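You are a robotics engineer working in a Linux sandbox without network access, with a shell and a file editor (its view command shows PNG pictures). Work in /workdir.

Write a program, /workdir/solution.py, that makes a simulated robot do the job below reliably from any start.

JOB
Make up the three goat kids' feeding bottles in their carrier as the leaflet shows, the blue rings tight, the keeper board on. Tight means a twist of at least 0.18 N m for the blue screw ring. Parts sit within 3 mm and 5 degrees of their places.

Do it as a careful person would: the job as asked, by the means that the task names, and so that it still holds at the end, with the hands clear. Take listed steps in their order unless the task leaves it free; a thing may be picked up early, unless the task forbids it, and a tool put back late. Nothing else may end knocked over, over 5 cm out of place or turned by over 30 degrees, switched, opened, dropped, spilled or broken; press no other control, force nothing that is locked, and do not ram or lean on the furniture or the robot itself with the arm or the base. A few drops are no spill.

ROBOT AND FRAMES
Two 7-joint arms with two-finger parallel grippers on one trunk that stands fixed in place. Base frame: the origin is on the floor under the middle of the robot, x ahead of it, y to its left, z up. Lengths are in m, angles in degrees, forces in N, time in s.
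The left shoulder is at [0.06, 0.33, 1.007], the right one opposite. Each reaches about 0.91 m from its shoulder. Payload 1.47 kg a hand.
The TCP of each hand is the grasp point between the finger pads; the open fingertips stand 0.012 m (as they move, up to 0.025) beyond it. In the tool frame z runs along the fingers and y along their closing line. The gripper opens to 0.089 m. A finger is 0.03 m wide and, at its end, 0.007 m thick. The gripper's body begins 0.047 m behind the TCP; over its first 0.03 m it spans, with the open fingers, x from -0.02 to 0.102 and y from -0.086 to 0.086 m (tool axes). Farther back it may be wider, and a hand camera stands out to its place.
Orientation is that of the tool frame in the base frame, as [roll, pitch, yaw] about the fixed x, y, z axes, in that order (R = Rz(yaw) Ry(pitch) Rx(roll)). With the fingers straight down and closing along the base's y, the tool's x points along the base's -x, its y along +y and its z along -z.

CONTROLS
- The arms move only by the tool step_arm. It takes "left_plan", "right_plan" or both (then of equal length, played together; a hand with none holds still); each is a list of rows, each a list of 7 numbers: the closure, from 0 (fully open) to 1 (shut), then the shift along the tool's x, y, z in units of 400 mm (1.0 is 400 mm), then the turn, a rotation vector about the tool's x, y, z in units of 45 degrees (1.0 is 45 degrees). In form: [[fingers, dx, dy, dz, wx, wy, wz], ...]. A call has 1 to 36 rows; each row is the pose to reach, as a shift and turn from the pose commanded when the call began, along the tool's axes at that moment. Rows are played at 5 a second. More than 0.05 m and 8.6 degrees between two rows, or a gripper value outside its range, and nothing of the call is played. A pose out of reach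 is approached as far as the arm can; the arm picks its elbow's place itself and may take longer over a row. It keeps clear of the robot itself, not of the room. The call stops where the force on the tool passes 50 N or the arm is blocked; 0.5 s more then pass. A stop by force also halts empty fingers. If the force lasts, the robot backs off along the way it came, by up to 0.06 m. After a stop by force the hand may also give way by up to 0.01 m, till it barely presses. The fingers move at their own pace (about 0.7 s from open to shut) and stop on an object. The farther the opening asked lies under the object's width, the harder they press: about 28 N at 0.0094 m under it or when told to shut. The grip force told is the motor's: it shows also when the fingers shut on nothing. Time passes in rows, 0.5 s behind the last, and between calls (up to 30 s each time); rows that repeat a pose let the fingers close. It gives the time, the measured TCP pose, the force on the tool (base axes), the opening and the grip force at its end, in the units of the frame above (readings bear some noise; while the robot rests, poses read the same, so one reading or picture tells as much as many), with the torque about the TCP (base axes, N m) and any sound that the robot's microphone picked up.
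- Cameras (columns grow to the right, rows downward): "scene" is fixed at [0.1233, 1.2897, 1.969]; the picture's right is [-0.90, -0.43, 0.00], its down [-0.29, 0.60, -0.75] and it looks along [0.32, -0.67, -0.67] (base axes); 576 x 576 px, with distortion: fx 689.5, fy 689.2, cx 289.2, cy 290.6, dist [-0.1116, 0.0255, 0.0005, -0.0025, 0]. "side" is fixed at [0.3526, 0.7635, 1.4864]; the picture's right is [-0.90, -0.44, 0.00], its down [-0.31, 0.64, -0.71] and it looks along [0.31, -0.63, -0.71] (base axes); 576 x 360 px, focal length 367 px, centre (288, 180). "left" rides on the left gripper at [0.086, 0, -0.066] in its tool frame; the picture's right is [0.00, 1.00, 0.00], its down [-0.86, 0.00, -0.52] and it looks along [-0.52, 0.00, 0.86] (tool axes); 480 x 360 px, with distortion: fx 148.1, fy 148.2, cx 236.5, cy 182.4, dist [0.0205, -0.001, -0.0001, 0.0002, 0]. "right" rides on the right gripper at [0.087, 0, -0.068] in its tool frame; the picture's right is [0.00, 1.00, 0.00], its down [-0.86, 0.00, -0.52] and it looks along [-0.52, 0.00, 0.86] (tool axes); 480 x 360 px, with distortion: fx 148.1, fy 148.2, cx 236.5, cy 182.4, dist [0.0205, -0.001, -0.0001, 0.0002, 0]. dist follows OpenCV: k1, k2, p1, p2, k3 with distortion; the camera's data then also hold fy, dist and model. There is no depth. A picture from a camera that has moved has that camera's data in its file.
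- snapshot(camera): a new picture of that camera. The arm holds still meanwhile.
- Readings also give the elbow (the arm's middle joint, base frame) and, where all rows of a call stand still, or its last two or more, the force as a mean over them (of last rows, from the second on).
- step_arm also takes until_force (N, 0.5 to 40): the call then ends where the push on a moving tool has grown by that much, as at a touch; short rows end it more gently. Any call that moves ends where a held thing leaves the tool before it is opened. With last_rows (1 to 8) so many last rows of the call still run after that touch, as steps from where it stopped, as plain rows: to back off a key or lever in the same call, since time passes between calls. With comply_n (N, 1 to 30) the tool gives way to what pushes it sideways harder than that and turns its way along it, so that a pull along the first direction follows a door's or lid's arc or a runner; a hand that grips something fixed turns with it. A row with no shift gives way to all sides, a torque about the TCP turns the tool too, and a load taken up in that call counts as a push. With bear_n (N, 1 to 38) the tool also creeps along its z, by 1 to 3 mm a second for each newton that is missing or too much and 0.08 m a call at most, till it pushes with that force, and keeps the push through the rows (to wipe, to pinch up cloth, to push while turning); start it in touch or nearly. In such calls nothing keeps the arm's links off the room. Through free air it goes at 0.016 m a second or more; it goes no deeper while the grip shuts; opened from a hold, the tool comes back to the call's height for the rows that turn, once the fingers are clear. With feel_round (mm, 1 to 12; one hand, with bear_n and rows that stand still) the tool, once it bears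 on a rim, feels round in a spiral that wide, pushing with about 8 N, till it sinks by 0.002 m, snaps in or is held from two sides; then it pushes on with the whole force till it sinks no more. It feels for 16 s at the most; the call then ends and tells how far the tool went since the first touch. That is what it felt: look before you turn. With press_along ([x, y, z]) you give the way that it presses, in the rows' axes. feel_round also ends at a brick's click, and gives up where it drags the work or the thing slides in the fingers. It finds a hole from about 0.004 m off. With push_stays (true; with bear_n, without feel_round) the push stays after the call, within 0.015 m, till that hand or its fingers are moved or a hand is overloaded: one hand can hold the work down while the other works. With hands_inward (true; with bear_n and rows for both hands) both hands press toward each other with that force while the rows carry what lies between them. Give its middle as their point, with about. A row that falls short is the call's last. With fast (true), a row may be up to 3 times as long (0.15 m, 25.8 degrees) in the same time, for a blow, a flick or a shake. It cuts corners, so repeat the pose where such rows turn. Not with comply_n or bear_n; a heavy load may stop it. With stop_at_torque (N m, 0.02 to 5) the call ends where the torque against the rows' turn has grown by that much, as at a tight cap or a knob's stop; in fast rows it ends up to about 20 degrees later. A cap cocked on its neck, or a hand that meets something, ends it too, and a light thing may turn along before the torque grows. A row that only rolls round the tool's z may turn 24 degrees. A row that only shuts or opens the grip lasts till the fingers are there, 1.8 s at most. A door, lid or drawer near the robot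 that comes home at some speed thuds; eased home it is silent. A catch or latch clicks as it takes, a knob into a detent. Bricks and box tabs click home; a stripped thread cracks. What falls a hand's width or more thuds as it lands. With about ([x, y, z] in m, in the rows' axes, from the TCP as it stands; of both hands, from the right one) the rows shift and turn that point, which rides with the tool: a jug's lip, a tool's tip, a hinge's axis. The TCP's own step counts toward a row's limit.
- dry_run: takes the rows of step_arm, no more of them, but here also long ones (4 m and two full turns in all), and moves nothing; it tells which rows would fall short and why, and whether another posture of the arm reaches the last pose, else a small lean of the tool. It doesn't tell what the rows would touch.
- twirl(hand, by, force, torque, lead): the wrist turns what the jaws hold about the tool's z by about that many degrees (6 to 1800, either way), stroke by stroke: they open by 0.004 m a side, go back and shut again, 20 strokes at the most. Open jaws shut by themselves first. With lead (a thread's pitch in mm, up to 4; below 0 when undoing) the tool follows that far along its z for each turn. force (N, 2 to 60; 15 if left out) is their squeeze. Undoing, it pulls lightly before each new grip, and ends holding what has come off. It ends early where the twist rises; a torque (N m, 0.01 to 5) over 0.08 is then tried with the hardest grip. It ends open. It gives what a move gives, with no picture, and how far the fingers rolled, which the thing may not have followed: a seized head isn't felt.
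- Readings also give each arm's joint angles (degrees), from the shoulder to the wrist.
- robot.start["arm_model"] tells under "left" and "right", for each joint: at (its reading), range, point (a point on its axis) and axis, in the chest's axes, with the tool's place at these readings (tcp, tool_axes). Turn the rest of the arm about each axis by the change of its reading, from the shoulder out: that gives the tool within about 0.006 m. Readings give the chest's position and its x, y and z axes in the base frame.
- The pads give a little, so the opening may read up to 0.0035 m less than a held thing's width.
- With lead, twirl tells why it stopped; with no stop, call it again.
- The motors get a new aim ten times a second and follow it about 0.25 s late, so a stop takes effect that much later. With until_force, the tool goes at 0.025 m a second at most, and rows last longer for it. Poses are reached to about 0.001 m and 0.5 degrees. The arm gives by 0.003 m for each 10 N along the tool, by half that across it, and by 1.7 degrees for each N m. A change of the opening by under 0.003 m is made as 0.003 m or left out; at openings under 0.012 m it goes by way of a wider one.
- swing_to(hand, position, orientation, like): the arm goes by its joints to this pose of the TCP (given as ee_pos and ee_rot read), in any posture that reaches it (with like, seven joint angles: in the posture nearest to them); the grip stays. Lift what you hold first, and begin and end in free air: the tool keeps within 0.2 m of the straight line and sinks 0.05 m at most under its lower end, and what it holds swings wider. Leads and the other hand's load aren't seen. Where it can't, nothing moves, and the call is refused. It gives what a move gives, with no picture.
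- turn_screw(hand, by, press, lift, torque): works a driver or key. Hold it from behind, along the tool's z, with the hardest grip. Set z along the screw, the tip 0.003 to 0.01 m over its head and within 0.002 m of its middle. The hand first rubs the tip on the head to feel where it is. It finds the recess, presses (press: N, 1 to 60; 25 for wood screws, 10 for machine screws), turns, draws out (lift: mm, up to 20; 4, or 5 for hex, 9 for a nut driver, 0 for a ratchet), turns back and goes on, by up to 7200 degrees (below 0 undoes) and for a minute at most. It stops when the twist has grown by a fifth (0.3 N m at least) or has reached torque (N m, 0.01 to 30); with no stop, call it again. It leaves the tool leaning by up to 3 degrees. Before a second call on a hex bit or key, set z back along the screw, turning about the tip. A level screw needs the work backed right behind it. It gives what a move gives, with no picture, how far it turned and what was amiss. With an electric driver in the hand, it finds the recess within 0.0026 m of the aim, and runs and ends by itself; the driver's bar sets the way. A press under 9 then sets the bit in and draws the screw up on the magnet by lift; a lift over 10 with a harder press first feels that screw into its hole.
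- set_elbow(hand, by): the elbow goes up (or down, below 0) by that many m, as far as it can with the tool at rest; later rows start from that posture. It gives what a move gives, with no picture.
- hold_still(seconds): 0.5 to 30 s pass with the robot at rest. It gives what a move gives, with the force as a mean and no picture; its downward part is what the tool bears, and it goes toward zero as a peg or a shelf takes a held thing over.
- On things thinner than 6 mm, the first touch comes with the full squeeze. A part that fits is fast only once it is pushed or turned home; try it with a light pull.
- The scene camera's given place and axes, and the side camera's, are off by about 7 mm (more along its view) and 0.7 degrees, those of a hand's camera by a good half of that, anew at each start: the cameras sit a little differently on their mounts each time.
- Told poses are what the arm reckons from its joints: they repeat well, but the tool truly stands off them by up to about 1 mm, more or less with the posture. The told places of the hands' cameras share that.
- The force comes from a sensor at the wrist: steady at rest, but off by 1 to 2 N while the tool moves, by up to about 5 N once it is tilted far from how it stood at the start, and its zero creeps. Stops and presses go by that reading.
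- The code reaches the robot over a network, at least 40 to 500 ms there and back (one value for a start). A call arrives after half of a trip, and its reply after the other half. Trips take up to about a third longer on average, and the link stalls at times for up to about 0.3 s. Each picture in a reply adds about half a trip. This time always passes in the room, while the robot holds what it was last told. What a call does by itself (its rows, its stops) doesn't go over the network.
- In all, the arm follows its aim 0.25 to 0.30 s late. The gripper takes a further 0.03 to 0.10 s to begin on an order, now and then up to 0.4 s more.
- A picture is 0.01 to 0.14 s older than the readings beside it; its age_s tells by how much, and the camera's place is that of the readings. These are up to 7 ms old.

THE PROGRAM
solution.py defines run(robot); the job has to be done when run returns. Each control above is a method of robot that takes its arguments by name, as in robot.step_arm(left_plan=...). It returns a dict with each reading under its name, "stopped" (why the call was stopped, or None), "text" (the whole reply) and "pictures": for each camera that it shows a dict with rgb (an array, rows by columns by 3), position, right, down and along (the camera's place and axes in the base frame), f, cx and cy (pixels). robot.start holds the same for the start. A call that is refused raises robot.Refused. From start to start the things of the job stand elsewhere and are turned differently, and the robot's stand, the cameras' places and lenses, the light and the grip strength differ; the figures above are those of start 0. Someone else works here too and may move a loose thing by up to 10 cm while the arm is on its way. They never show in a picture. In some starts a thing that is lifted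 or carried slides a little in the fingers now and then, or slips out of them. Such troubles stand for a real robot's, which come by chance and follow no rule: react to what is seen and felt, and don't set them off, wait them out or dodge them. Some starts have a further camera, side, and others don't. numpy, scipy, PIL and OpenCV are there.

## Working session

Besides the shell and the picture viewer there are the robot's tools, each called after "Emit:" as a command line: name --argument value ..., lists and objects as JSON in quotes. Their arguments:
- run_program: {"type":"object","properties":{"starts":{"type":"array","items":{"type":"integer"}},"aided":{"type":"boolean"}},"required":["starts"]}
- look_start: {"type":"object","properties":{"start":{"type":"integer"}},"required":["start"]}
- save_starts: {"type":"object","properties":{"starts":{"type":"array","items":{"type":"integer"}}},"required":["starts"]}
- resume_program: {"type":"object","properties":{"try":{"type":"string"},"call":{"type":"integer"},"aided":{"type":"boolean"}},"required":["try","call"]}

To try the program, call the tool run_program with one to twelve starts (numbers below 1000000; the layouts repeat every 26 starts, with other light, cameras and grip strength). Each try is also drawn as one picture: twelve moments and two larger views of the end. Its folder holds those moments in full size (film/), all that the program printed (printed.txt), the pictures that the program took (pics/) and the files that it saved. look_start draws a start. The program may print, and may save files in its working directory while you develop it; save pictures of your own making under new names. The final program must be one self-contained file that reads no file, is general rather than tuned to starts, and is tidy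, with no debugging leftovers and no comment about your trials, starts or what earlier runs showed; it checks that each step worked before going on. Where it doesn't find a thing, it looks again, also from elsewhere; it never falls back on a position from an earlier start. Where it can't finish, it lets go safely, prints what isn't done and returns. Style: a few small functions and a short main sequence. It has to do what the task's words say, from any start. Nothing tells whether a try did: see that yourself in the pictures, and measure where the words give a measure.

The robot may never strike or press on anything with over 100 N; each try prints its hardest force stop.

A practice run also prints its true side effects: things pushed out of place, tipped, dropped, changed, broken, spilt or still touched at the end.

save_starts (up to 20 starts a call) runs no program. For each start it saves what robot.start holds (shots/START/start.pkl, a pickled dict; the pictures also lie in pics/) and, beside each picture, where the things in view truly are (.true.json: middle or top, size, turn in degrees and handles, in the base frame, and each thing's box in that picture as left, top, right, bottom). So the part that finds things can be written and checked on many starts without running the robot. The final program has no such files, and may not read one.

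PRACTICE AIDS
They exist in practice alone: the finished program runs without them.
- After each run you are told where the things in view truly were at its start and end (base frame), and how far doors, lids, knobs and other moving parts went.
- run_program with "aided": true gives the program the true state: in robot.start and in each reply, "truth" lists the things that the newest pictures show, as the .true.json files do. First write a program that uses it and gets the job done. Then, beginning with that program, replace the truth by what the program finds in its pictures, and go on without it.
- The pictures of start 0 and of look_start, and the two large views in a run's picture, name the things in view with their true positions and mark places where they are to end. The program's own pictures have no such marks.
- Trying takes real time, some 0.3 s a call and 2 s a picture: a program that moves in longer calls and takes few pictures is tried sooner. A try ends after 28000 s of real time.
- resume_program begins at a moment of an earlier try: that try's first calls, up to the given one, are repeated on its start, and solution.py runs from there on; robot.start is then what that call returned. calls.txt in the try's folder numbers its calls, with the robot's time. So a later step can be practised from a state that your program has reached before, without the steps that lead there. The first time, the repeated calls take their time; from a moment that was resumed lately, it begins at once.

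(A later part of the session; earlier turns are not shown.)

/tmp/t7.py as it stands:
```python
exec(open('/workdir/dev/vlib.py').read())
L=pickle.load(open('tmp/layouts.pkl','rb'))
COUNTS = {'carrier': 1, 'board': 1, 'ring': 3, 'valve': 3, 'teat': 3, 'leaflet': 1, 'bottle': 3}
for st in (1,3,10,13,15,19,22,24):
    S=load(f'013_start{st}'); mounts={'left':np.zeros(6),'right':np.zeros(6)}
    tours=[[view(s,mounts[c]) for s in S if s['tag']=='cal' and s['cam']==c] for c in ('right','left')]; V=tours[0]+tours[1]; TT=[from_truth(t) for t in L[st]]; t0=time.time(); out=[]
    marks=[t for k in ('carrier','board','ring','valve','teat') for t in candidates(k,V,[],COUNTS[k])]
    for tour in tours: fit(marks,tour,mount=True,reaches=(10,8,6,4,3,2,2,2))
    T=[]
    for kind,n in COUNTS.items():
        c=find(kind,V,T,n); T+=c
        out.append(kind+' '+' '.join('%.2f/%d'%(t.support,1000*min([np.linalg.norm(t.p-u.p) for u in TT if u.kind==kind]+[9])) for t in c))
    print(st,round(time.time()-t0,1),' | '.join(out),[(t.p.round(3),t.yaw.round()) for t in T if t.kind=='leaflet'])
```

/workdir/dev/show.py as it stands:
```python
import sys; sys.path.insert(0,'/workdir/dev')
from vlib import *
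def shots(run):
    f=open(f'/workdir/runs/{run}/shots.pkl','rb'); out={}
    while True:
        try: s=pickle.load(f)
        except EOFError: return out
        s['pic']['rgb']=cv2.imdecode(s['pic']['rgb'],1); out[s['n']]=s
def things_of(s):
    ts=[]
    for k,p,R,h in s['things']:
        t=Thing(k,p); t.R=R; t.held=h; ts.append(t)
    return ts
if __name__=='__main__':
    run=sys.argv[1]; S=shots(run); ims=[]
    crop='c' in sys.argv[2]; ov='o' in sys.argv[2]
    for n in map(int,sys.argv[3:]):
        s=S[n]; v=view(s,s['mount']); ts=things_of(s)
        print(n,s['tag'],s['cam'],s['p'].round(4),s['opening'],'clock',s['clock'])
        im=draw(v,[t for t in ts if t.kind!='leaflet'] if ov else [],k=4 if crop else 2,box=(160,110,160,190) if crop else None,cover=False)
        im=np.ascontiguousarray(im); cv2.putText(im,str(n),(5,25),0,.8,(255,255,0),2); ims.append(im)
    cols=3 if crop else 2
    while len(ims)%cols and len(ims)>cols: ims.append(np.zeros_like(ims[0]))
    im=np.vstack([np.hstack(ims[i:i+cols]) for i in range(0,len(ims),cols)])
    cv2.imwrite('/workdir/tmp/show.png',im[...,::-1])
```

```bash
cd /workdir && cat src/f_plan.py src/g_job.py
```

```text
# ---------------------------------------------------------------- grasps

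# Per kind: height of the lowest fingertip corner over the foot, and the width that the jaws close on.
GRIPS = {'bottle': (.102, .0352), 'valve': (.0115, .014), 'teat': (.024, .0115), 'ring': (.009, .0435),
         'board': (.0015, .059)}
# Parts that have fallen over are taken by their widest section, which is this far from their foot.
WAISTS = {'bottle': .067, 'valve': .009, 'teat': .002, 'ring': .011}
JAW_GAP, HOVER, LEANS = 0.014, 0.045, range(-30, 61, 5)


def surface(stack):
    """Points about 7 mm apart on the sides of a piece."""
    runs = [np.concatenate([[0], np.cumsum(np.linalg.norm(np.roll(o, -1, 0) - o, axis=1))]) for o in stack]
    shares = np.linspace(0, 1, int(runs[0][-1] / 0.007) + 2)
    rims = [np.column_stack([np.interp(shares * run[-1], run, np.append(c, c[0])) for c in outline.T])
            for run, outline in zip(runs, stack)]
    walls = [np.linspace(a, b, int((b[0, 2] - a[0, 2]) / 0.007) + 2).reshape(-1, 3) for a, b in zip(rims, rims[1:])]
    return np.vstack(rims + walls)


PINS = [[disc(.0045, .1164, x), disc(.0045, .135, x)] for x in POSTS]
SURFACES = {kind: np.vstack([surface(s) for s in stacks + PINS * (kind == 'carrier')])
            for kind, stacks in SOLIDS.items()}


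def obstacles(things, near):
    points = np.vstack([t.at(SURFACES[t.kind]) for t in things])
    return points[np.linalg.norm((points - near)[:, :2], axis=1) < 0.28]


def clearance(points, p, R, opening):
    """The least distance from the points to the hand, which is taken as a few boxes."""
    inner, tip = opening / 2, fingertip(opening)
    boxes = np.array([(-.015, inner, tip - .007, .015, inner + .007, tip),
                      (-.015, inner, tip - .04, .015, inner + .013, tip - .007),
                      (-.018, inner, -.047, .018, inner + .025, tip - .036),
                      (-.015, 0, -.09, .015, .054 + .38 * opening, -.032 - .3 * opening),
                      (-.027, 0, -.09, .027, .052, -.047),
                      (.03, 0, -.11, .104, .018, -.052),
                      (-.06, 0, -.3, .05, .05, -.075)])
    local = (points - p) @ R
    local[:, 1] = abs(local[:, 1])
    gaps = np.maximum(np.maximum(boxes[:, None, :3] - local, local - boxes[:, None, 3:]), 0)
    return np.sqrt((gaps ** 2).sum(-1).min(initial=1))


def grip_width(thing):
    return GRIPS[thing.kind][1] if thing.upright else np.ptp(thing.corners @ ahead(thing.pointing + 90))


def grip_point(thing, R):
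    """Where the TCP has to be to grip the thing."""
    if thing.upright:
        corner = thing.p + UP * GRIPS[thing.kind][0]
    else:
        corner = thing.at((0, 0, WAISTS[thing.kind]))
        corner[2] = max(TABLE + 0.002, corner[2] - 0.011)
    tip = corner + UP * 0.015 * abs(R[2, 0]) + np.copysign(0.005, R[2, 0]) * ahead(heading_of(R))
    return tip - R[:, 2] * fingertip(grip_width(thing))


def awkwardness(arm, thing, heading, lean, points, gap=JAW_GAP):
    """A cost for gripping the thing in this way: infinite out of reach, over 100 for a collision."""
    R = pose(heading, lean)
    p = grip_point(thing, R)
    twist, spare = abs(heading - arm.bearing(thing.p)), arm.spare_reach(p + UP * HOVER, R)
    if twist > 100 or spare < 0.004:
        return np.inf
    room = clearance(points, p, R, grip_width(thing) + gap)
    return (100 * (room < 0.002) + 20 * max(0, 1 - room / 0.012) ** 2 + 10 * max(0, 1 - spare / 0.03) ** 2
            + (twist / 40) ** 2 + abs(lean - 10) / 5)


def best_tipping(held_R):
    """The least tilt to which the hand can bring a part that it holds with these axes, and the lean for it."""
    return min((np.degrees(np.arccos(np.clip((pose(0, lean) @ held_R)[2, 2], -1, 1))), lean) for lean in LEANS)


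# ---------------------------------------------------------------- the job

COUNTS = {'carrier': 1, 'board': 1, 'ring': 3, 'valve': 3, 'teat': 3, 'leaflet': 1, 'bottle': 3}
# Poses for looking over the table: x, y, z, heading, lean.
LOOKOUTS = {'left': [(.66, .17, .95, -15, 5), (.62, .20, .95, -75, 25), (.62, .16, .95, 0, 40),
                     (.62, .22, .95, 55, 20), (.62, .42, .98, 0, 30)],
            'right': [(.64, -.20, .92, 20, 45), (.64, -.12, .92, 70, 15), (.62, -.16, .92, -30, 25),
                      (.55, -.30, .98, 10, 30)]}
# Per kind: the height over its seat at which it is lined up, and how far short of the seat it may touch.
# A squeezed teat stops on the valve's stem and sinks home when let go; a ring stops on the thread.
LANDINGS = {'bottle': (.045, .015), 'valve': (.016, .006), 'teat': (.021, .02), 'ring': (.028, .0125),
            'board': (.03, .01)}
CENTRED_ON = {'valve': ['bottle'], 'teat': ['valve'], 'ring': ['bottle', 'teat']}
HANDY_LEANS = {'left': range(13, 33), 'right': range(13, 48)}
THREAD_PITCH, THREAD_LENGTH, TIGHT = 0.003, 0.006, 0.26


class Job:
    def __init__(self, robot):
        self.left, self.right = self.arms = Arm(robot, 'left'), Arm(robot, 'right')
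        self.loose = []

    def others(self, thing):
        return [part for t in self.loose if t is not thing for part in (t, *t.riders)]

    def of_kind(self, *kinds):
        return [t for t in self.loose if t.kind in kinds]

    @property
    def carrier(self):
        return self.of_kind('carrier')[0]

    def to_come(self):
        """The bottles as they will stand in the carrier."""
        return [self.carrier.seated(kind, x) for x in POCKETS for kind in ('bottle', 'teat', 'ring')]

    # ------------------------------------------------------------ looking

    def tour(self, arm, shift=0.0):
        self.give_way(arm)
        views = []
        for x, y, z, heading, lean in LOOKOUTS[arm.side]:
            self.travel(arm, np.array([x + shift, y, max(z, self.headroom(arm) - 0.01)]), pose(heading, lean))
            views.append(arm.look())
        return views

    def survey(self):
        """Find everything, and find how each hand camera sits on its bracket."""
        for arm in self.arms:
            arm.swing(*self.home(arm))
        tours = [self.tour(self.right), self.tour(self.left)]
        views = tours[0] + tours[1]
        marks = [t for kind in ('carrier', 'board', 'ring', 'valve', 'teat')
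                 for t in candidates(kind, views, [], COUNTS[kind])]
        for tour in tours:
            fit(marks, tour, mount=True, reaches=(10, 8, 6, 4, 3, 2, 2, 2))
        for shift in (0.04, -0.05, None):
            for kind, count in COUNTS.items():
                self.loose += find(kind, views, self.loose, count - len(self.of_kind(kind)))
            missing = [k for k, count in COUNTS.items() if k != 'leaflet' and len(self.of_kind(k)) < count]
            if not missing:
                return
            if shift:
                views = self.tour(self.right, shift) + self.tour(self.left, shift)
        raise Trouble('these were not found: ' + ', '.join(missing))

    def refresh(self, view, target=None):
        """Measure the target anew, and follow other things that were moved. Returns whether the target shows."""
        seen = target is not None and locate(target, [view], self.others(target))
        for thing in self.loose:
            if thing not in (target, self.left.held, self.right.held) and thing.kind != 'leaflet':
                follow(thing, [view], self.others(thing))
        return seen

    def search(self, thing):
        """Look all over the table for a thing that is not where it was, and may have fallen over."""
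        for shift in (0, -0.07, 0.05):
            views = [view for arm in self.arms if not arm.held for view in self.tour(arm, shift)]
            found = find_lost(thing, views, self.others(thing))
            if found:
                thing.p, thing.R = found.p, found.R
                return
        raise Trouble(f'a {thing.kind} is lost')

    def inspect(self, kind, x, view, **options):
        """Measure the part that should be at this place in the carrier."""
        others = [self.carrier.seated(k, at) for k, at in self.carrier.load if at != x or SEATS[k] > SEATS[kind]]
        return measure(self.carrier.seated(kind, x), [view], self.loose + others, **options)

    # ------------------------------------------------------------ moving about

    def home(self, arm):
        return np.array([0.5, 0.42 * arm.sign, 1.0]), pose(0, arm.lean if arm.held else 25)

    def park(self, arm):
        """Take the arm aside, and undo the drift of its posture."""
        if np.linalg.norm(arm.p - self.home(arm)[0]) > 0.03:
            self.travel(arm, *self.home(arm))
            if not arm.held:
                arm.swing(*self.home(arm))

    def give_way(self, arm):
        """Take the other arm out of this one's way."""
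        self.park(self.right if arm is self.left else self.left)

    def headroom(self, arm):
        """The height of the TCP at which the hand and its load pass over everything."""
        tops = [t.at(SURFACES[t.kind])[:, 2].max() for t in self.others(arm.held) if t.kind != 'leaflet']
        return max([TABLE + 0.135, *tops]) + 0.02 + max(0.03, np.linalg.norm(arm.held_p) if arm.held else 0)

    def travel(self, arm, p, R):
        """Go up, across and down again; a short way is gone directly."""
        if np.linalg.norm((p - arm.p)[:2]) < 0.015 and abs(heading_of(R @ arm.R.T)) < 8:
            return arm.move((p, R))
        z = self.headroom(arm)
        start, end = (q + UP * max(0, z - q[2]) for q in (arm.p, p))
        arm.move((start, arm.R), (end, R), *[(end, R)] * int(p[2] < z - 0.02), (p, R))

    # ------------------------------------------------------------ taking

    def best_grip(self, arm, thing, more=()):
        """The cost of the easiest way to take a thing, and its heading and lean."""
        points = obstacles(self.others(thing) + list(more), thing.p)
        headings, leans = arm.bearing(thing.p) + np.arange(-100, 101, 10), LEANS
        if thing.kind == 'board':
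            headings, leans = [(thing.yaw + 180) % 180 - 180], (10, 15)
        elif 20 < thing.tilt < 165:
            headings = thing.pointing + np.array([-180, 0, 180])
        costs = [(awkwardness(arm, thing, *way, points), way) for way in product(headings, leans)]
        return min((cost + self.later_cost(arm, thing, *way) if cost < 100 else cost, way) for cost, way in costs)

    def later_cost(self, arm, thing, heading, lean):
        """The grip has to let a fallen part be tipped up, and a square one be lined up with the carrier."""
        if not thing.upright:
            return best_tipping(pose(heading, lean).T @ thing.R)[0] / 3
        if thing.kind != 'board' and (lean not in HANDY_LEANS[arm.side] or abs(heading - arm.bearing(thing.p)) > 75):
            return 55
        if thing.kind not in ('bottle', 'board'):
            return 0
        seat = self.carrier.seated(*next(step for step in STEPS[len(self.carrier.load):] if step[0] == thing.kind))
        return min(50, awkwardness(self.left, seat, heading + seat.yaw - thing.yaw, lean,
                                   obstacles(self.others(thing), seat.p), 0.006))

    def choose_arm(self, thing):
        cost = self.best_grip(self.left, thing)[0]
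        if thing.kind in ('bottle', 'board') or cost < 14 or cost <= self.best_grip(self.right, thing)[0]:
            return self.left
        return self.right

    def try_to_take(self, arm, thing, R):
        """One go at gripping a thing. Returns False if it was not where it was expected."""
        width = grip_width(thing)
        self.give_way(arm)
        arm.closure = 1 - (width + JAW_GAP) / 0.089
        self.travel(arm, grip_point(thing, R) + UP * HOVER, R)
        for allowed in (0.01, 0.003):
            expected = grip_point(thing, R)
            if not self.refresh(arm.look(), thing):
                arm.rise(HOVER)
                if not self.refresh(arm.look(), thing):
                    self.search(thing)
                return False
            p = grip_point(thing, R)
            room = clearance(obstacles(self.others(thing), p), p, R, arm.opening)
            if np.linalg.norm(p - expected) > allowed or room < 0.001:
                return False
            if arm.p[2] > p[2] + 0.01:
                arm.move((p + UP * 0.025, R))
                if arm.play([(p, R)], until_force=6):
                    arm.rise(HOVER)
                    return False
        arm.settle(p, R)
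        if not arm.grip(width):
            arm.jaws(width + JAW_GAP)
            arm.rise(HOVER)
            return False
        arm.hold(thing)
        arm.held_p[1] = 0
        if thing.kind == 'board':
            arm.held_R = arm.R.T @ turn_about(UP, arm.heading)
        arm.rise(0.02)
        return True

    def take(self, thing):
        """Pick a thing up, upright, with the arm that suits it, and return that arm."""
        for go in range(10):
            arm = self.choose_arm(thing)
            cost, way = self.best_grip(arm, thing)
            if cost > 100 or go == 6:
                self.make_room(thing)
            elif self.try_to_take(arm, thing, pose(*way)):
                if thing.upright:
                    return arm
                self.set_down(arm)
                self.search(thing)
        raise Trouble(f'a {thing.kind} could not be gripped')

    def make_room(self, thing):
        """Draw the board away from the carrier; for any other part, move its nearest neighbour."""
        if thing.kind == 'board':
            return self.draw_off(thing)
        for other in sorted(self.of_kind(*SMALL), key=lambda t: np.linalg.norm(t.p - thing.p)):
            if 0 < np.linalg.norm(other.p - thing.p) < 0.1 and self.best_grip(self.choose_arm(other), other)[0] < 100:
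                return self.set_down(self.take(other))
        raise Trouble(f'there is no room to grip a {thing.kind}')

    def draw_off(self, board):
        """Slide the board sideways, with the shut fingers in its middle hole."""
        arm, R = self.left, pose((board.yaw + 180) % 180 - 180, 10)
        offset, away = UP * 0.006 - R[:, 2] * fingertip(0), R[:, 1] * np.sign(R[:, 1] @ (board.p - self.carrier.p))
        self.give_way(arm)
        arm.closure = 1.0
        self.travel(arm, board.p + offset + UP * HOVER, R)
        expected = board.p
        if not self.refresh(arm.look(), board):
            return self.search(board)
        if np.linalg.norm(board.p - expected) < 0.005 and not arm.play([(board.p + offset, R)], until_force=6):
            arm.play([(board.p + offset + away * 0.035, R)], until_force=10)
            board.p = board.p + away * 0.022
        arm.rise(HOVER)

    def fetch(self, kind):
        """Get a thing of this kind into the left hand: first one that sits badly, else the easiest."""
        thing = min(self.of_kind(kind), key=lambda t: (not self.carrier.bears(t), self.best_grip(self.left, t)[0]))
        for _ in range(3):
            arm = self.take(thing)
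            if arm is self.left and (kind == 'board' or round(arm.lean) in HANDY_LEANS['left']):
                return thing
            self.set_down(arm)
        raise Trouble(f'a {kind} could not be passed to the left hand')

    def check_grip(self, arm, view):
        """See how the held thing sits in the fingers now."""
        thing = arm.held
        if not arm.gripping:
            raise Trouble(f'a {thing.kind} slipped out of the fingers')
        seen = measure(thing, [view], [], freedom=IN_HAND, reaches=(8, 6, 4, 3, 2, 2))
        if seen.support > FAIR:
            thing.p, thing.R = seen.p, seen.R
            arm.hold(thing)

    # ------------------------------------------------------------ putting down

    def lower(self, arm, foot, R, gap):
        """Lower the held thing onto its place. Returns how far short of it the thing came to rest."""
        p = foot - R @ arm.held_p
        if not arm.play([(p + UP * gap, R)], until_force=6):
            arm.settle(p + UP * gap, R)
            arm.play([(p - UP * 0.006, R)], step=0.002, until_force=7 if arm.held.kind in ('bottle', 'board') else 4)
        return arm.held.p[2] - foot[2]

    def let_go(self, arm, thing, z):
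        """Leave the thing standing at this height."""
        arm.held, thing.p, thing.R = None, np.array([*thing.p[:2], z]), turn_about(UP, thing.yaw)
        arm.jaws(arm.width + 0.007)
        arm.rise(HOVER)

    def free_spot(self, arm, lean):
        """A clear place on the table for the held thing, from which the left arm can take it."""
        thing, spots = arm.held, []
        points = np.vstack([t.at(SURFACES[t.kind]) for t in self.others(thing) + self.to_come()])
        tree, rim = cKDTree(points[:, :2]), (SOLIDS[thing.kind][0][0] @ thing.R.T)[:, :2]
        later = [(self.left, 20)] if thing.upright else [(arm, LEANS[0]), (arm, LEANS[-1])]
        for x, y in product(np.arange(0.56, 0.8, 0.02), np.arange(-0.32, 0.6, 0.02)):
            spot, room = Thing(thing.kind, (x, y, TABLE)), tree.query(np.vstack([rim, rim / 2]) + (x, y))[0].min()
            if room > 0.015:
                near = points[np.linalg.norm(points - spot.p, axis=1) < 0.28]
                costs = [min(150, awkwardness(a, spot, self.putting_heading(a, spot.p), way, near))
                         for a, way in [(arm, lean), *later]]
                spots.append((costs[0] + np.mean(costs[1:]) + 0.1 / min(room, 0.06) + 0.3 / (x - TABLE_EDGE)
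                              + np.linalg.norm(spot.p - thing.p), x, y))
        if not spots or min(spots)[0] > 100:
            raise Trouble(f'there is no free place for a {thing.kind}')
        return np.array([*min(spots)[1:], TABLE])

    def putting_heading(self, arm, foot):
        square = arm.held and arm.held.kind not in SMALL and arm.held.upright
        return arm.heading if square else arm.bearing(foot)

    def set_down(self, arm):
        """Stand the held thing on a free place on the table, as nearly upright as the hand can lean."""
        thing = arm.held
        lean, allowed = (arm.lean, 0.012) if thing.upright else (best_tipping(arm.held_R)[1], 0.04)
        self.give_way(arm)
        foot = self.free_spot(arm, lean)
        for _ in range(3):
            R = pose(self.putting_heading(arm, foot), lean)
            self.travel(arm, foot - R @ arm.held_p + UP * 0.07, R)
            view = arm.look()
            self.check_grip(arm, view)
            self.refresh(view)
            planned, foot = foot, self.free_spot(arm, lean)
            if np.allclose(planned, foot) and (self.lower(arm, foot, R, allowed) < allowed or not arm.gripping):
                return self.let_go(arm, thing, TABLE)
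        raise Trouble(f'a {thing.kind} could not be put down')

    def clear_carrier(self):
        """Move away the parts that could not be reached once the bottles stand in the carrier."""
        for thing in self.of_kind(*SMALL):
            now, later = (min(self.best_grip(a, thing, more)[0] for a in self.arms) for more in ((), self.to_come()))
            if later > max(27, now + 5):
                self.set_down(self.take(thing))

    # ------------------------------------------------------------ seating

    def seat_pose(self, thing, foot):
        """The tool's axes for seating the held thing upright."""
        arm = self.left
        upright = turn_about(UP, self.carrier.yaw) @ arm.held_R.T
        if thing.kind in ('bottle', 'board'):
            return upright
        lean, points = np.degrees(np.arcsin(upright[2, 0])), obstacles(self.others(thing), foot)
        points = points[np.linalg.norm((points - foot)[:, :2], axis=1) > 0.033]
        heading = min(arm.bearing(foot) + np.arange(-40, 41, 10),
                      key=lambda h: awkwardness(arm, Thing(thing.kind, foot), h, lean, points, 0.007))
        return turn_about(UP, heading - heading_of(upright)) @ upright

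    def aim(self, thing, x):
        """Measure the seat from just in front of it, with the held thing in the same picture."""
        arm = self.left
        for _ in range(4):
            expected = self.carrier.seated(thing.kind, x).p
            R = self.seat_pose(thing, expected)
            back = 0.1 * ahead(heading_of(R) + 90) if thing.kind == 'board' else 0.045 * ahead(heading_of(R))
            self.give_way(arm)
            self.travel(arm, np.array([*(expected - R @ arm.held_p)[:2], self.headroom(arm)]) - back, R)
            view = arm.look()
            self.check_grip(arm, view)
            if not self.refresh(view, self.carrier):
                self.search(self.carrier)
                continue
            foot = self.carrier.seated(thing.kind, x).p
            below = [self.inspect(kind, x, view) for kind in CENTRED_ON.get(thing.kind, [])]
            if below:
                foot[:2] = np.mean([part.p[:2] for part in below], 0)
            if np.linalg.norm(foot - expected) < 0.006 and all(part.support > FAIR for part in below):
                return foot
        raise Trouble(f'the place for a {thing.kind} could not be seen')

    def put_on(self, thing, x):
        """Lower the held thing until it is on its seat or has slipped onto it, and return the seat."""
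        arm, (gap, allowed) = self.left, LANDINGS[thing.kind]
        for _ in range(3):
            foot = self.aim(thing, x)
            R = self.seat_pose(thing, foot)
            arm.move((np.array([*(foot - R @ arm.held_p)[:2], arm.p[2]]), R))
            if any(-0.005 < self.lower(arm, foot, R, gap) < allowed or not arm.gripping for _ in range(2)):
                return foot
        raise Trouble(f'a {thing.kind} does not go home')

    def sits(self, kind, x):
        """Look whether a part that was let go sits in its place."""
        part = self.inspect(kind, x, self.left.look(), freedom=ON_SEAT)
        offset = part.p - self.carrier.seated(kind, x).p
        return part.support > FAIR and np.hypot(*offset[:2]) < 0.004 and abs(offset[2]) < (
            0.008 if kind == 'teat' else 0.005)

    # ------------------------------------------------------------ screwing

    def turn_ring(self, foot, heading, lean, sink=0.0, step=8.0, **options):
        """Turn the hand about the ring's axis. Returns why it stopped early, if it did."""
        arm = self.left
        offset = arm.R.T @ (foot - arm.p)
        shares = np.linspace(0, 1, int(abs(heading - arm.heading) / step) + 2)[1:]
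        axes = [pose(arm.heading + (heading - arm.heading) * s, lean) for s in shares]
        return arm.play([(foot - UP * sink * s - R @ offset, R) for s, R in zip(shares, axes)],
                        turn=step + 0.5, **options)

    def twist(self, foot):
        arm = self.left
        arm.rest()
        return (arm.moment + np.cross(arm.p - foot, arm.force))[2]

    def regrip_ring(self, foot, heading):
        """Take the ring anew at this heading. Returns the twist that the open hand reads."""
        arm, R = self.left, pose(heading, 20)
        arm.jaws(0.051)
        self.turn_ring(foot, heading, 20, step=20, fast=True)
        arm.settle(grip_point(Thing('ring', foot), R), R)
        slack = self.twist(foot)
        if not arm.grip(GRIPS['ring'][1]) or arm.opening < 0.04:
            raise Trouble('a ring is not on its bottle')
        return slack

    def is_tight(self, foot, slack):
        """Turn on in small steps, until the ring holds the twist at rest."""
        for _ in range(6):
            if self.twist(foot) - slack > TIGHT:
                return True
            self.turn_ring(foot, self.left.heading - 2, 20)
        return self.twist(foot) - slack > TIGHT

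    def screw(self, seat):
        """Screw the held ring down, stroke by stroke. One that binds in its first turn is undone again."""
        arm, turned, tight = self.left, 0.0, False
        span = [h for h in arm.bearing(seat) + np.arange(-60, 71, 5)
                if arm.spare_reach(grip_point(Thing('ring', seat), pose(h, 20)), pose(h, 20)) > 0.013]
        if len(span) < 5:
            raise Trouble('a ring is too far away to be turned')
        self.turn_ring(seat, arm.heading - 30, arm.lean, 0.001)
        while not tight:
            if turned > 1500:
                raise Trouble('a ring does not come tight')
            foot = seat + UP * max(0.002, THREAD_LENGTH - THREAD_PITCH * turned / 360)
            slack = self.regrip_ring(foot, span[-1])
            tight = self.turn_ring(foot, span[0], 20, 0.0015, stop_at_torque=0.17) and self.is_tight(foot, slack)
            turned += span[-1] - arm.heading
        if turned < 360:
            for _ in np.arange(0, turned + 150, span[-1] - span[0]):
                self.regrip_ring(foot, span[0])
                self.turn_ring(foot, span[-1], 20, -0.001)
            raise Trouble('a ring binds on its thread')

    # ------------------------------------------------------------ steps

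    def fit_part(self, kind, x):
        if kind == 'bottle':
            self.clear_carrier()
        thing = self.fetch(kind)
        seat = self.put_on(thing, x)
        self.left.held = None
        try:
            if kind == 'ring':
                self.screw(seat)
        finally:
            self.let_go(self.left, thing, seat[2] + THREAD_LENGTH * (kind == 'ring'))
        self.loose.remove(thing)
        if kind != 'ring' and not self.sits(kind, x):
            self.loose.append(thing)
            raise Trouble(f'a {kind} did not stay in its place')
        self.carrier.load.append((kind, x))

    def empty_hands(self):
        """Put down what is still held, and look for what has slipped out."""
        for arm in self.arms:
            thing = arm.held
            if thing and arm.gripping:
                self.set_down(arm)
            elif thing:
                self.let_go(arm, thing, TABLE)
                self.search(thing)

    def do_step(self, kind, x):
        for tries_left in range(4, -1, -1):
            try:
                self.empty_hands()
                return self.fit_part(kind, x)
            except Trouble:
                if not tries_left:
                    raise

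    def withdraw(self):
        """Put down what is still held, if need be on what is right below it, and take the hands away."""
        with suppress(Trouble):
            self.empty_hands()
        for arm in self.arms:
            with suppress(Trouble):
                if arm.held:
                    self.lower(arm, np.array([*arm.held.p[:2], TABLE]), arm.R, 0.01)
                    self.let_go(arm, arm.held, TABLE)
                self.park(arm)


STEPS = [(kind, x) for kind in ('bottle', 'valve', 'teat', 'ring') for x in POCKETS[::-1]] + [('board', 0.0)]


def run(robot):
    job, steps = Job(robot), list(STEPS)
    try:
        job.survey()
        while steps:
            job.do_step(*steps[0])
            steps.pop(0)
    except Exception as trouble:
        print(f'Stopped: {trouble}. Not fitted:', ', '.join(kind for kind, _ in steps))
    job.withdraw()
```

```bash
cd /workdir && cat dev/mk && awk 'length>120' src/*.py && cat dev/t7.py | head -60 && ls runs | tail -5 && nproc
```

```text
#!/bin/bash
# dev/mk [h] : build solution.py (h = with the dev harness)
cd /workdir; cat src/*.py > solution.py; [ "$1" = h ] && cat dev/harness.py >> solution.py; python3 -m py_compile solution.py; wc -l solution.py
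import sys,re; sys.path.insert(0,'/workdir/dev')
from show import *
from multiprocessing import Pool
def cases(prefix):
  for run in sorted(glob.glob(f'/workdir/runs/{prefix}*')):
    name=run.split('/')[-1]; L=open(run+'/log.txt').read().split('\n')
    for l in L:
        m=re.match(r' *([\d.]+)   SEARCHED (\w+)',l)
        if m: yield name,float(m[1]),m[2]
def one(c):
    name,t0,kind=c; S=shots(name); ss=[s for s in S.values() if t0-45<s['clock']<=t0+.1 and 'search/tour' in s['tag']][-9:]
    views=[view(s,s['mount']) for s in ss]
    tr=[u for s in ss for u in s['truth'] if any(k in u['name'] for k in KIND) and 'leaflet' not in u['name']]
    ts=things_of(ss[0]); mine=[u for u in tr if kind in u['name']]
    if not mine: return f'{name} {kind} no truth'
    same=[t for t in ts if t.kind==kind]
    lost=max(same,key=lambda t:min(np.linalg.norm(t.at((0,0,HALF[kind]))-u['centre']) for u in mine))
    known=[t for t in ts if t is not lost]
    true=max(mine,key=lambda u:min([9]+[np.linalg.norm(t.at((0,0,HALF[kind]))-u['centre']) for t in same if t is not lost]))
    t1=time.time(); t=find_lost(lost,views,known)
    def d(t): return 't%d s%.2f/%d e%.0f'%(t.tilt,t.support,t.seen,1000*np.linalg.norm(t.at((0,0,HALF[kind]))-true['centre']))+(' d%.0f'%np.degrees(np.arctan2(t.R[1,2],t.R[0,2])) if 20<t.tilt<165 else '')
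    return f"{name[4:]} {kind} true {true['centre']} t{true['tilt']} | {t and d(t)} {time.time()-t1:.0f}s"
if __name__=='__main__':
    with Pool(2) as p:
        for r in p.map(one,[c for a in sys.argv[1:] for c in cases(a)]): print(r)
035_start12
035_start20
035_start21
035_start22
035_start25
2
```

```bash
cd /workdir && cat dev/harness.py && cat dev/t22.py && cat dev/show.py
```

```text
# ======== dev harness (aided) ========
import pickle, builtins, time, traceback
LOG = open('log.txt', 'w'); SH = open('shots.pkl', 'wb')
def log(*a): builtins.print('%6.1f' % G['clock'], *a, file=LOG, flush=True)
G = dict(clock=0., truth=[], job=None, n=0, stack=[], calls=0)
KIND = {'carrier': 'carrier', 'feeding': 'bottle', 'valve': 'valve', 'teat': 'teat', 'ring': 'ring', 'keeper': 'board', 'leaflet': 'leaflet'}
HALF = {'carrier': .0675, 'bottle': .059, 'valve': .0114, 'teat': .024, 'ring': .011, 'board': .006, 'leaflet': .133}
def mm(v): return '[' + ' '.join('%.1f' % (1000 * x) for x in v) + ']'
def true_of(t):
    c = t.at((0, 0, HALF[t.kind])); ts = [u for u in G['truth'] if any(k in u['name'] and v == t.kind for k, v in KIND.items())]
    if not ts: return None, None
    u = min(ts, key=lambda u: np.linalg.norm(u['centre'] - c)); return u, c - u['centre']
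def err(t):
    u, e = true_of(t)
    if u is None: return t.kind + ' no-truth'
    return '%s e%s tilt%d/%d%s s%.2f/%d' % (t.kind, mm(e), u['tilt'], t.tilt, ' y%.1f' % ((t.yaw - u['yaw'] + 45) % 90 - 45) if t.kind in YAWS else '', getattr(t, 'support', -1), getattr(t, 'seen', -1))
class Spy:
    def __init__(s, r): s.r = r; s.start = r.start; s.Refused = r.Refused
    def __getattr__(s, n):
        def f(**kw):
            r = getattr(s.r, n)(**kw); G['calls'] += 1
            G['clock'] = r.get('clock', G['clock'])
            if 'truth' in r and n == 'snapshot': G['truth'] = r['truth']
            if n != 'snapshot':
                G['last'] = r
                for l in r['text'].split('\n'):
                    if l and not l.startswith(('left', 'right', 'chest', 'clock', 'stops so far')) and 'changed by as much' not in l and 'torque grew' not in l: log('   TEXT', G['calls'], '/'.join(G['stack']), l[:90])
                if 'left the tool' in r['text'] or 'thud' in r['text']:
                    for a in (G['job'].left, G['job'].right):
                        if a.held:
                            s.r.hold_still(seconds=1); G['calls'] += 2; G['truth'] = s.r.snapshot(camera='scene')['truth']
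                            log('   DROP', a.side, r[a.side + '_ee_pos'], r[a.side + '_opening'], a.held.kind, true_of(a.held)[0])
            return r
        return f
_look = Arm.look
def look(s):
    v = _look(s); j = G['job']; G['n'] += 1; G['view'] = v
    pic = dict(v.picture); pic['rgb'] = cv2.imencode('.png', pic['rgb'])[1]
    pickle.dump(dict(n=G['n'], tag='/'.join(G['stack']), cam=s.side, pic=pic, p=s.p, R=s.R, opening=s.opening, truth=G['truth'], mount=s.mount.copy(), clock=G['clock'],
                     things=[(t.kind, t.p.copy(), t.R.copy(), t is s.held) for t in j.others(None)]), SH); SH.flush()
    if s.held:
        u, e = true_of(s.held)
        if u is None or np.linalg.norm(e) > .0025 or abs(u['tilt'] - s.held.tilt) > 3: log('   SLIP? #%d' % G['n'], err(s.held), 'open', s.opening)
    return v
Arm.look = look
def wrap(name, after=None):
    f = getattr(Job, name)
    def g(s, *a, **k):
        G['job'] = s; G['stack'].append(name)
        try: r = f(s, *a, **k)
        except Trouble as t:
            if G.get('tr') is not t: G['tr'] = t; log('TROUBLE in', name, t, 'call', G['calls'])
            raise
        except Exception:
            log(traceback.format_exc()); raise
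        finally: G['stack'].pop()
        if after: after(s, r, *a)
        return r
    setattr(Job, name, g)
def q(arm): return 'q' + str([round(x) for x in G['last'][arm.side + '_joint angles']]).replace(' ', '')
wrap('survey', lambda s, r: log('survey', [t.kind[0] + '%.2f' % t.support for t in s.loose], 'mounts', [(mm(a.mount[:3]), np.degrees(a.mount[3:]).round(2).tolist()) for a in (s.left, s.right)]))
wrap('try_to_take', lambda s, r, arm, t, R: log('take #%d' % G['n'], arm.side, r, t.kind, t.p.round(3), 'h%.0f l%.0f' % (arm.heading, arm.lean), 'open', arm.opening, q(arm)))
def after_aim(s, r, t, x):
    tg = s.carrier if t.kind in ('bottle', 'board') else Thing(CENTRED_ON[t.kind][0], [*r[:2], TABLE + SEATS[CENTRED_ON[t.kind][0]]]); a, b = true_of(t)[1], true_of(tg)[1]
    log(' aim #%d' % G['n'], 'held', err(t), '| target', err(tg), '| MISS', mm((b - a)[:2]) if a is not None and b is not None else None)
wrap('aim', after_aim)
wrap('lower', lambda s, r, arm, foot, *a: log('  lower', arm.held.kind, 'short %.1f' % (r * 1000), 'lat', mm((arm.held.p - foot)[:2]), 'f', arm.force, 'stop', bool(arm.stopped), q(arm), 'call', G['calls'], 'REJ' if foot[2] > .745 and not -.005 < r < LANDINGS[arm.held.kind][1] else ''))
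wrap('set_down', lambda s, r, arm: log('set_down', arm.side, arm.p.round(3)))
wrap('twist', lambda s, r, foot: log('    twist %.3f h%.0f' % (r, s.left.heading), 'f', s.left.force, 'z %.4f' % s.left.p[2], 'open', s.left.opening))
def after_tight(s, r, foot, slack): G['tw'] = (s.left.moment + np.cross(s.left.p - foot, s.left.force))[2] - slack
wrap('is_tight', after_tight)
wrap('screw', lambda s, r, seat: log('  screwed twist %.2f' % G['tw']))
wrap('fit_part', lambda s, r, kind, x: log('DONE #%d' % G['n'], kind, 'call', G['calls']))
def after_sits(s, r, kind, x):
    u = s.inspect(kind, x, G['view'], freedom=ON_SEAT); t = true_of(u)[0]
    log('  sits', kind, r, mm(u.p - s.carrier.seated(kind, x).p), 'tilt %.1f' % np.degrees(np.arccos(u.R[2, 2])), 's%.2f' % u.support, t and (t['centre'], t['tilt']))
wrap('sits', after_sits)
_refresh = Job.refresh
def refresh(s, view, target=None):
    was = [(t, t.p.copy()) for t in s.loose]; r = _refresh(s, view, target)
    for t, p in was:
        if np.linalg.norm(t.p - p) > .008: log('  MOVED #%d' % G['n'], 'target' if t is target else 'side', t.p[:2].round(3), 'by', mm((t.p - p)[:2]), err(t))
    if target and not r: log('  UNSEEN #%d' % G['n'], err(target))
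    return r
Job.refresh = refresh
wrap('search', lambda s, r, t: log('  SEARCHED', err(t)))
wrap('draw_off', lambda s, r, t: log('  DRAWN', t.p.round(3), s.left.force))
wrap('make_room', lambda s, r, t: log('  ROOM for', t.kind))
for n in ('empty_hands', 'tour', 'put_on', 'fetch', 'clear_carrier'): wrap(n)
_run = run
def run(robot):
    t0 = time.process_time()
    try: _run(Spy(robot))
    except Exception: log(traceback.format_exc()); builtins.print('CRASH')
    log('END cpu %.0f' % (time.process_time() - t0))
import sys; sys.path.insert(0,'/workdir/dev')
from show import *
def one(run):
    S=shots(run); ss=[s for s in S.values() if 'search/tour' in s['tag']]; out=[]
    for k in ((0,) if run=='034_start5' else (-27,-18)):
        part=ss[k:k+9]; views=[view(s,s['mount']) for s in part]; tr={tuple(u['centre']):u for s in part for u in s['truth'] if 'feeding' in u['name']}
        ts=things_of(part[0]); lost=max((t for t in ts if t.kind=='bottle'),key=lambda t:min(np.linalg.norm(t.at((0,0,.059))-c) for c in tr)); known=[t for t in ts if t is not lost]
        t0=time.time(); b=find_lost(lost,views,known)
        out.append((run,[c for c,u in tr.items() if u['tilt']>5],b and (b.at((0,0,.059)).round(3).tolist(),round(b.pointing),round(b.tilt),round(float(b.support),2),round(float(grip_width(b)),4)),round(time.time()-t0)))
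    return out
if __name__=='__main__':
    from multiprocessing import Pool
    with Pool(2) as p:
        for o in p.map(one,['034_start1','034_start12','032_start3','032_start24','034_start5']):
            for r in o: print(r)
import sys; sys.path.insert(0,'/workdir/dev')
from vlib import *
def shots(run):
    f=open(f'/workdir/runs/{run}/shots.pkl','rb'); out={}
    while True:
        try: s=pickle.load(f)
        except EOFError: return out
        s['pic']['rgb']=cv2.imdecode(s['pic']['rgb'],1); out[s['n']]=s
def things_of(s):
    ts=[]
    for k,p,R,h in s['things']:
        t=Thing(k,p); t.R=R; t.held=h; ts.append(t)
    return ts
if __name__=='__main__':
    run=sys.argv[1]; S=shots(run); ims=[]
    crop='c' in sys.argv[2]; ov='o' in sys.argv[2]
    for n in map(int,sys.argv[3:]):
        s=S[n]; v=view(s,s['mount']); ts=things_of(s)
        print(n,s['tag'],s['cam'],s['p'].round(4),s['opening'],'clock',s['clock'])
        im=draw(v,[t for t in ts if t.kind!='leaflet'] if ov else [],k=4 if crop else 2,box=(160,110,160,190) if crop else None,cover=False)
        im=np.ascontiguousarray(im); cv2.putText(im,str(n),(5,25),0,.8,(255,255,0),2); ims.append(im)
    cols=3 if crop else 2
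    while len(ims)%cols and len(ims)>cols: ims.append(np.zeros_like(ims[0]))
    im=np.vstack([np.hstack(ims[i:i+cols]) for i in range(0,len(ims),cols)])
    cv2.imwrite('/workdir/tmp/show.png',im[...,::-1])
```

```bash
cd /workdir && time python3 dev/t7.py 025 033 035 2>&1 | tail -50
```

```text
start17 teat true [0.596, 0.419, 0.764] t0 | t0 s0.99/154 e1 4s
025_start17 ring no truth
start18 valve true [0.595, -0.268, 0.751] t0 | t0 s1.00/118 e1 6s
start18 teat true [0.63, -0.08, 0.764] t0 | t0 s0.98/177 e1 4s
025_start18 ring no truth
start18 ring true [0.589, 0.4, 0.762] t90 | t94 s0.74/232 e2 d10 5s
start18 ring true [0.855, -0.214, 0.751] t0 | t0 s0.96/261 e1 5s
start21 valve true [0.614, -0.293, 0.751] t0 | t0 s0.98/123 e1 5s
start21 teat true [0.613, -0.144, 0.751] t106 | t105 s0.95/214 e1 d-18 4s
start21 teat true [0.559, -0.123, 0.751] t106 | t106 s0.99/179 e2 d17 4s
start21 ring true [0.666, 0.376, 0.751] t180 | t179 s0.87/220 e2 6s
start22 valve true [0.567, -0.107, 0.751] t0 | t0 s0.95/133 e1 5s
start22 teat true [0.562, 0.352, 0.751] t106 | t107 s0.92/166 e1 d171 4s
start22 ring true [0.73, -0.074, 0.751] t0 | t0 s0.93/368 e1 5s
start110 bottle true [0.736, 0.319, 0.766] t90 | t0 s0.97/264 e131 6s
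start110 bottle true [0.736, 0.319, 0.766] t90 | t89 s0.69/536 e1 d7 7s
start110 bottle true [0.686, 0.388, 0.766] t90 | t89 s0.69/515 e2 d5 7s
start110 bottle true [0.778, 0.46, 0.799] t0 | t0 s0.97/414 e1 5s
start111 bottle true [0.559, 0.41, 0.766] t90 | t89 s0.78/464 e1 d140 7s
start111 bottle true [0.742, 0.172, 0.807] t0 | t91 s0.64/98 e288 d85 7s
start1 bottle true [0.75, 0.152, 0.807] t0 | t0 s1.00/496 e220 5s
start1 bottle true [0.696, 0.45, 0.766] t90 | t89 s0.91/388 e2 d-67 7s
start1 bottle true [0.774, 0.4, 0.799] t0 | t0 s0.98/514 e0 6s
start1 bottle true [0.638, 0.197, 0.768] t88 | t89 s0.80/264 e25 d-2 7s
start12 bottle true [0.56, 0.153, 0.778] t90 | t91 s0.66/447 e25 d49 8s
start12 bottle true [0.851, 0.53, 0.766] t90 | t90 s0.78/286 e2 d41 7s
start12 bottle true [0.56, 0.153, 0.778] t90 | t89 s0.71/533 e1 d-131 7s
start12 bottle true [0.851, 0.53, 0.766] t90 | t90 s0.76/284 e2 d41 7s
start12 bottle true [0.656, 0.408, 0.766] t90 | t85 s0.66/523 e3 d6 6s
start12 bottle true [0.783, 0.424, 0.799] t0 | t0 s0.96/461 e1 4s
start12 bottle true [0.884, 0.419, 0.766] t90 | t89 s0.63/157 e407 d164 6s
start20 bottle true [0.807, 0.45, 0.766] t90 | t89 s0.86/430 e1 d65 6s
start20 bottle true [0.656, 0.556, 0.773] t90 | t90 s0.73/408 e3 d36 7s
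start20 bottle true [0.807, 0.45, 0.766] t90 | t89 s0.85/429 e2 d65 7s
start20 bottle true [0.653, 0.385, 0.766] t90 | t88 s0.76/488 e2 d5 6s
start20 bottle true [0.776, 0.383, 0.799] t0 | t0 s0.97/596 e1 4s
start20 bottle true [0.69, 0.341, 0.766] t90 | t89 s0.72/421 e2 d157 6s
start21 bottle true [0.691, 0.148, 0.807] t0 | t0 s0.98/476 e209 4s
start21 bottle true [0.546, 0.362, 0.799] t0 | t0 s0.97/331 e1 5s
start22 bottle true [0.729, 0.139, 0.807] t0 | t0 s1.00/383 e205 5s
start22 bottle true [0.794, 0.219, 0.766] t90 | t86 s0.61/489 e1 d-62 6s
start22 bottle true [0.532, 0.381, 0.766] t90 | t91 s0.87/322 e3 d-178 6s
start22 bottle true [0.76, 0.061, 0.814] t0 | t90 s0.83/74 e234 d78 6s
start25 bottle true [0.695, 0.15, 0.807] t0 | t88 s0.88/463 e230 d-17 6s
start25 bottle true [0.712, 0.405, 0.766] t90 | t89 s0.74/502 e3 d9 6s
start25 bottle true [0.584, 0.422, 0.799] t0 | t0 s0.99/584 e0 5s
start25 bottle true [0.651, 0.434, 0.766] t90 | t87 s0.74/517 e2 d8 6s
start25 bottle true [0.775, 0.44, 0.799] t0 | t0 s0.98/448 e0 4s
start25 bottle true [0.548, 0.411, 0.766] t90 | t89 s0.86/433 e2 d157 6s
start25 bottle true [0.581, 0.421, 0.799] t0 | t0 s0.98/585 e1 5s
real	2m41.848s
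user	4m47.704s
sys	0m1.965s
```

```bash
cd /workdir && grep -n -E "UNSEEN|SEARCHED|take #|DROP|TROUBLE" runs/035_start1/log.txt | cut -c1-170 | head -60
```

```text
2:  61.8 take #11 left True bottle [0.625 0.332 0.76 ] h-40 l15 open 0.0348 q[-30,18,28,114,4,39,-46]
4:  67.0 TROUBLE in aim staged call 36
5:  99.0   SEARCHED bottle e[0.1 0.2 0.0] tilt0/0 y0.4 s0.99/504
6: 121.1 take #22 left True bottle [0.625 0.333 0.76 ] h-40 l15 open 0.0348 q[-37,19,36,114,-1,39,-43]
11: 156.2 take #26 left True bottle [0.662 0.528 0.76 ] h18 l15 open 0.0352 q[-31,26,15,101,-10,39,6]
13: 157.9    DROP left [0.6657, 0.4909, 1.025] 0.0432 bottle {'name': 'square feeding bottle', 'centre': [0.696, 0.45, 0.766], 'size': [0.052, 0.052, 0.118], 'yaw': 114.0
15: 163.3 TROUBLE in aim staged call 91
16: 196.1   SEARCHED bottle e[0.8 1.1 0.8] tilt90/89 y-15.0 s0.97/379
18: 222.6 take #37 left True bottle [0.751 0.359 0.76 ] h-7 l15 open 0.0348 q[-26,41,32,82,-24,49,4]
23: 252.9   UNSEEN #41 bottle e[0.2 1.4 -0.6] tilt90/90 y12.6 s0.97/379
24: 254.2 take #42 left False bottle [0.673 0.505 0.766] h-67 l-30 open 0.066 q[-12,59,24,56,-47,87,-52]
25: 258.2   UNSEEN #44 bottle e[0.1 1.2 -0.7] tilt90/91 y-3.5 s0.97/379
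26: 259.6 take #45 left False bottle [0.673 0.506 0.767] h-66 l-30 open 0.066 q[-11,59,23,56,-46,86,-52]
27: 263.5   UNSEEN #47 bottle e[0.4 0.5 0.7] tilt90/89 y40.6 s0.97/379
28: 264.9 take #48 left False bottle [0.673 0.505 0.766] h-67 l-30 open 0.066 q[-12,59,24,55,-47,87,-52]
29: 268.9   UNSEEN #50 bottle e[-0.6 1.7 -0.9] tilt90/91 y6.8 s0.97/379
30: 270.3 take #51 left False bottle [0.673 0.506 0.766] h-66 l-30 open 0.066 q[-12,58,23,56,-46,86,-52]
31: 274.3   UNSEEN #53 bottle e[0.6 1.0 0.7] tilt90/89 y26.9 s0.97/379
32: 275.7 take #54 left False bottle [0.673 0.505 0.766] h-67 l-30 open 0.066 q[-12,59,25,56,-47,87,-52]
33: 279.6   UNSEEN #56 bottle e[0.3 1.0 -0.5] tilt90/90 y-20.6 s0.97/379
34: 281.0 take #57 left False bottle [0.673 0.505 0.766] h-67 l-30 open 0.066 q[-12,58,24,56,-46,86,-52]
35: 281.0 TROUBLE in make_room there is no room to grip a bottle call 176
36: 289.9   UNSEEN #59 bottle e[-0.1 1.8 -0.6] tilt90/91 y12.7 s0.97/379
37: 291.2 take #60 left False bottle [0.673 0.505 0.766] h-67 l-30 open 0.066 q[-13,58,25,57,-48,86,-51]
38: 295.2   UNSEEN #62 bottle e[-0.1 1.6 -1.0] tilt90/91 y-3.7 s0.97/379
39: 296.6 take #63 left False bottle [0.673 0.506 0.766] h-66 l-30 open 0.066 q[-12,59,24,55,-47,87,-52]
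40: 300.6   UNSEEN #65 bottle e[0.7 0.7 0.6] tilt90/89 y33.5 s0.97/379
41: 302.0 take #66 left False bottle [0.673 0.505 0.766] h-67 l-30 open 0.066 q[-12,58,23,56,-46,87,-52]
42: 305.9   UNSEEN #68 bottle e[0.7 0.6 0.9] tilt90/89 y5.9 s0.97/379
43: 307.3 take #69 left False bottle [0.673 0.506 0.766] h-66 l-30 open 0.066 q[-12,59,25,55,-47,88,-52]
44: 311.3   UNSEEN #71 bottle e[0.5 0.8 0.8] tilt90/89 y34.9 s0.97/379
45: 312.6 take #72 left False bottle [0.673 0.505 0.766] h-67 l-30 open 0.066 q[-12,58,24,56,-47,87,-52]
46: 316.6   UNSEEN #74 bottle e[0.7 0.6 1.0] tilt90/89 y20.1 s0.97/379
47: 318.0 take #75 left False bottle [0.673 0.506 0.766] h-66 l-30 open 0.066 q[-11,59,23,55,-46,87,-52]
48: 318.0 TROUBLE in make_room there is no room to grip a bottle call 218
49: 327.9   UNSEEN #77 bottle e[0.6 0.9 0.6] tilt90/89 y23.0 s0.97/379
50: 329.2 take #78 left False bottle [0.673 0.505 0.766] h-67 l-30 open 0.066 q[-12,59,24,56,-47,87,-52]
51: 333.4   UNSEEN #80 bottle e[0.7 0.7 0.5] tilt90/89 y5.3 s0.97/379
52: 334.8 take #81 left False bottle [0.673 0.505 0.766] h-66 l-30 open 0.066 q[-11,59,24,56,-46,87,-52]
53: 338.8   UNSEEN #83 bottle e[-0.0 1.5 -0.7] tilt90/91 y-1.8 s0.97/379
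54: 340.1 take #84 left False bottle [0.673 0.505 0.766] h-67 l-30 open 0.066 q[-13,58,25,57,-48,86,-52]
55: 344.1   UNSEEN #86 bottle e[-0.1 1.8 -0.9] tilt90/91 y3.8 s0.97/379
56: 345.5 take #87 left False bottle [0.673 0.505 0.766] h-67 l-30 open 0.066 q[-12,59,24,56,-47,87,-52]
57: 349.6   UNSEEN #89 bottle e[-0.4 1.8 -0.9] tilt90/91 y7.4 s0.97/379
58: 351.0 take #90 left False bottle [0.672 0.507 0.766] h-66 l-30 open 0.066 q[-12,58,23,57,-46,86,-52]
59: 355.0   UNSEEN #92 bottle e[0.4 0.7 0.7] tilt90/89 y25.4 s0.97/379
60: 356.4 take #93 left False bottle [0.673 0.505 0.766] h-67 l-30 open 0.066 q[-12,58,25,57,-48,86,-52]
61: 356.4 TROUBLE in make_room there is no room to grip a bottle call 260
62: 365.1   UNSEEN #95 bottle e[0.2 1.1 -0.5] tilt90/90 y-6.7 s0.97/379
63: 366.4 take #96 left False bottle [0.673 0.505 0.766] h-67 l-30 open 0.066 q[-12,59,24,56,-46,87,-52]
64: 370.8   UNSEEN #98 bottle e[0.3 0.8 0.6] tilt90/89 y31.6 s0.97/379
65: 372.1 take #99 left False bottle [0.672 0.506 0.766] h-66 l-30 open 0.066 q[-11,58,23,56,-45,86,-52]
66: 376.1   UNSEEN #101 bottle e[0.5 0.8 0.7] tilt90/89 y11.0 s0.97/379
67: 377.4 take #102 left False bottle [0.673 0.505 0.766] h-67 l-30 open 0.066 q[-12,59,24,56,-47,87,-52]
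68: 381.4   UNSEEN #104 bottle e[0.6 0.7 0.9] tilt90/89 y35.5 s0.97/379
69: 382.8 take #105 left False bottle [0.673 0.505 0.766] h-66 l-30 open 0.066 q[-11,59,23,55,-46,87,-52]
70: 386.7   UNSEEN #107 bottle e[0.2 1.3 0.5] tilt90/89 y39.9 s0.97/379
71: 388.0 take #108 left False bottle [0.673 0.505 0.766] h-66 l-30 open 0.066 q[-12,59,25,56,-48,87,-52]
72: 392.0   UNSEEN #110 bottle e[0.5 0.9 0.7] tilt90/89 y22.0 s0.97/379
73: 393.4 take #111 left False bottle [0.673 0.506 0.767] h-66 l-30 open 0.066 q[-12,59,24,55,-46,87,-52]
```

```bash
cd /workdir && python3 dev/show.py 035_start1 o 41 42 44 45 && sed -n 74,120p runs/035_start1/log.txt | cut -c1-150
```

```text
41 fit_part/fetch/try_to_take left [0.7014 0.4386 0.7813] 0.066 clock 252.9
42 fit_part/fetch/try_to_take left [0.7013 0.4396 0.8262] 0.066 clock 254.2
44 fit_part/fetch/try_to_take left [0.7018 0.4385 0.7803] 0.066 clock 258.2
45 fit_part/fetch/try_to_take left [0.7019 0.4374 0.8261] 0.066 clock 259.6
 393.4 TROUBLE in make_room there is no room to grip a bottle call 302
 402.9   UNSEEN #113 bottle e[0.6 0.6 0.7] tilt90/89 y11.6 s0.97/379
 404.2 take #114 left False bottle [0.673 0.505 0.766] h-67 l-30 open 0.066 q[-12,58,23,56,-46,86,-53]
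 408.4 take #116 left False bottle [0.673 0.5   0.767] h-66 l-30 open 0.066 q[-12,63,24,56,-48,84,-50]
 417.5 take #118 left True bottle [0.672 0.504 0.786] h-66 l-30 open 0.052 q[-11,61,23,55,-47,86,-50]
 428.0    SLIP? #120 bottle e[3.5 -0.6 -0.4] tilt1/3 y1.6 s0.97/379 open 0.052
 438.9   lower bottle short -0.6 lat [1.6 -0.2] f [-0.4  0.8  0. ] stop True q[143,-59,-136,109,19,-42,-50] call 332 
 441.1 set_down left [0.756 0.399 0.858]
 474.8   SEARCHED bottle e[-0.1 -0.2 -0.0] tilt0/0 y-0.5 s0.97/379
 495.8 take #131 left True bottle [0.774 0.4   0.76 ] h-44 l15 open 0.0352 q[-26,52,31,62,-13,61,-47]
 498.0    TEXT 367 fit_part/put_on/aim heard: thud
 498.0    DROP left [0.7337, 0.273, 1.0247] 0.0432 bottle {'name': 'square feeding bottle', 'centre': [0.749, 0.152, 0.814], 'size': [0.052, 0.052, 0.
 503.4 FALL bottle row 5 [([0.638, 0.197, 0.768], 88)] call 372
 503.4 TROUBLE in aim staged call 372
 503.4 TROUBLE gave up staged
 535.4   SEARCHED bottle e[24.5 0.2 0.8] tilt88/89 y39.2 s0.97/379
 545.6 END cpu 91
```

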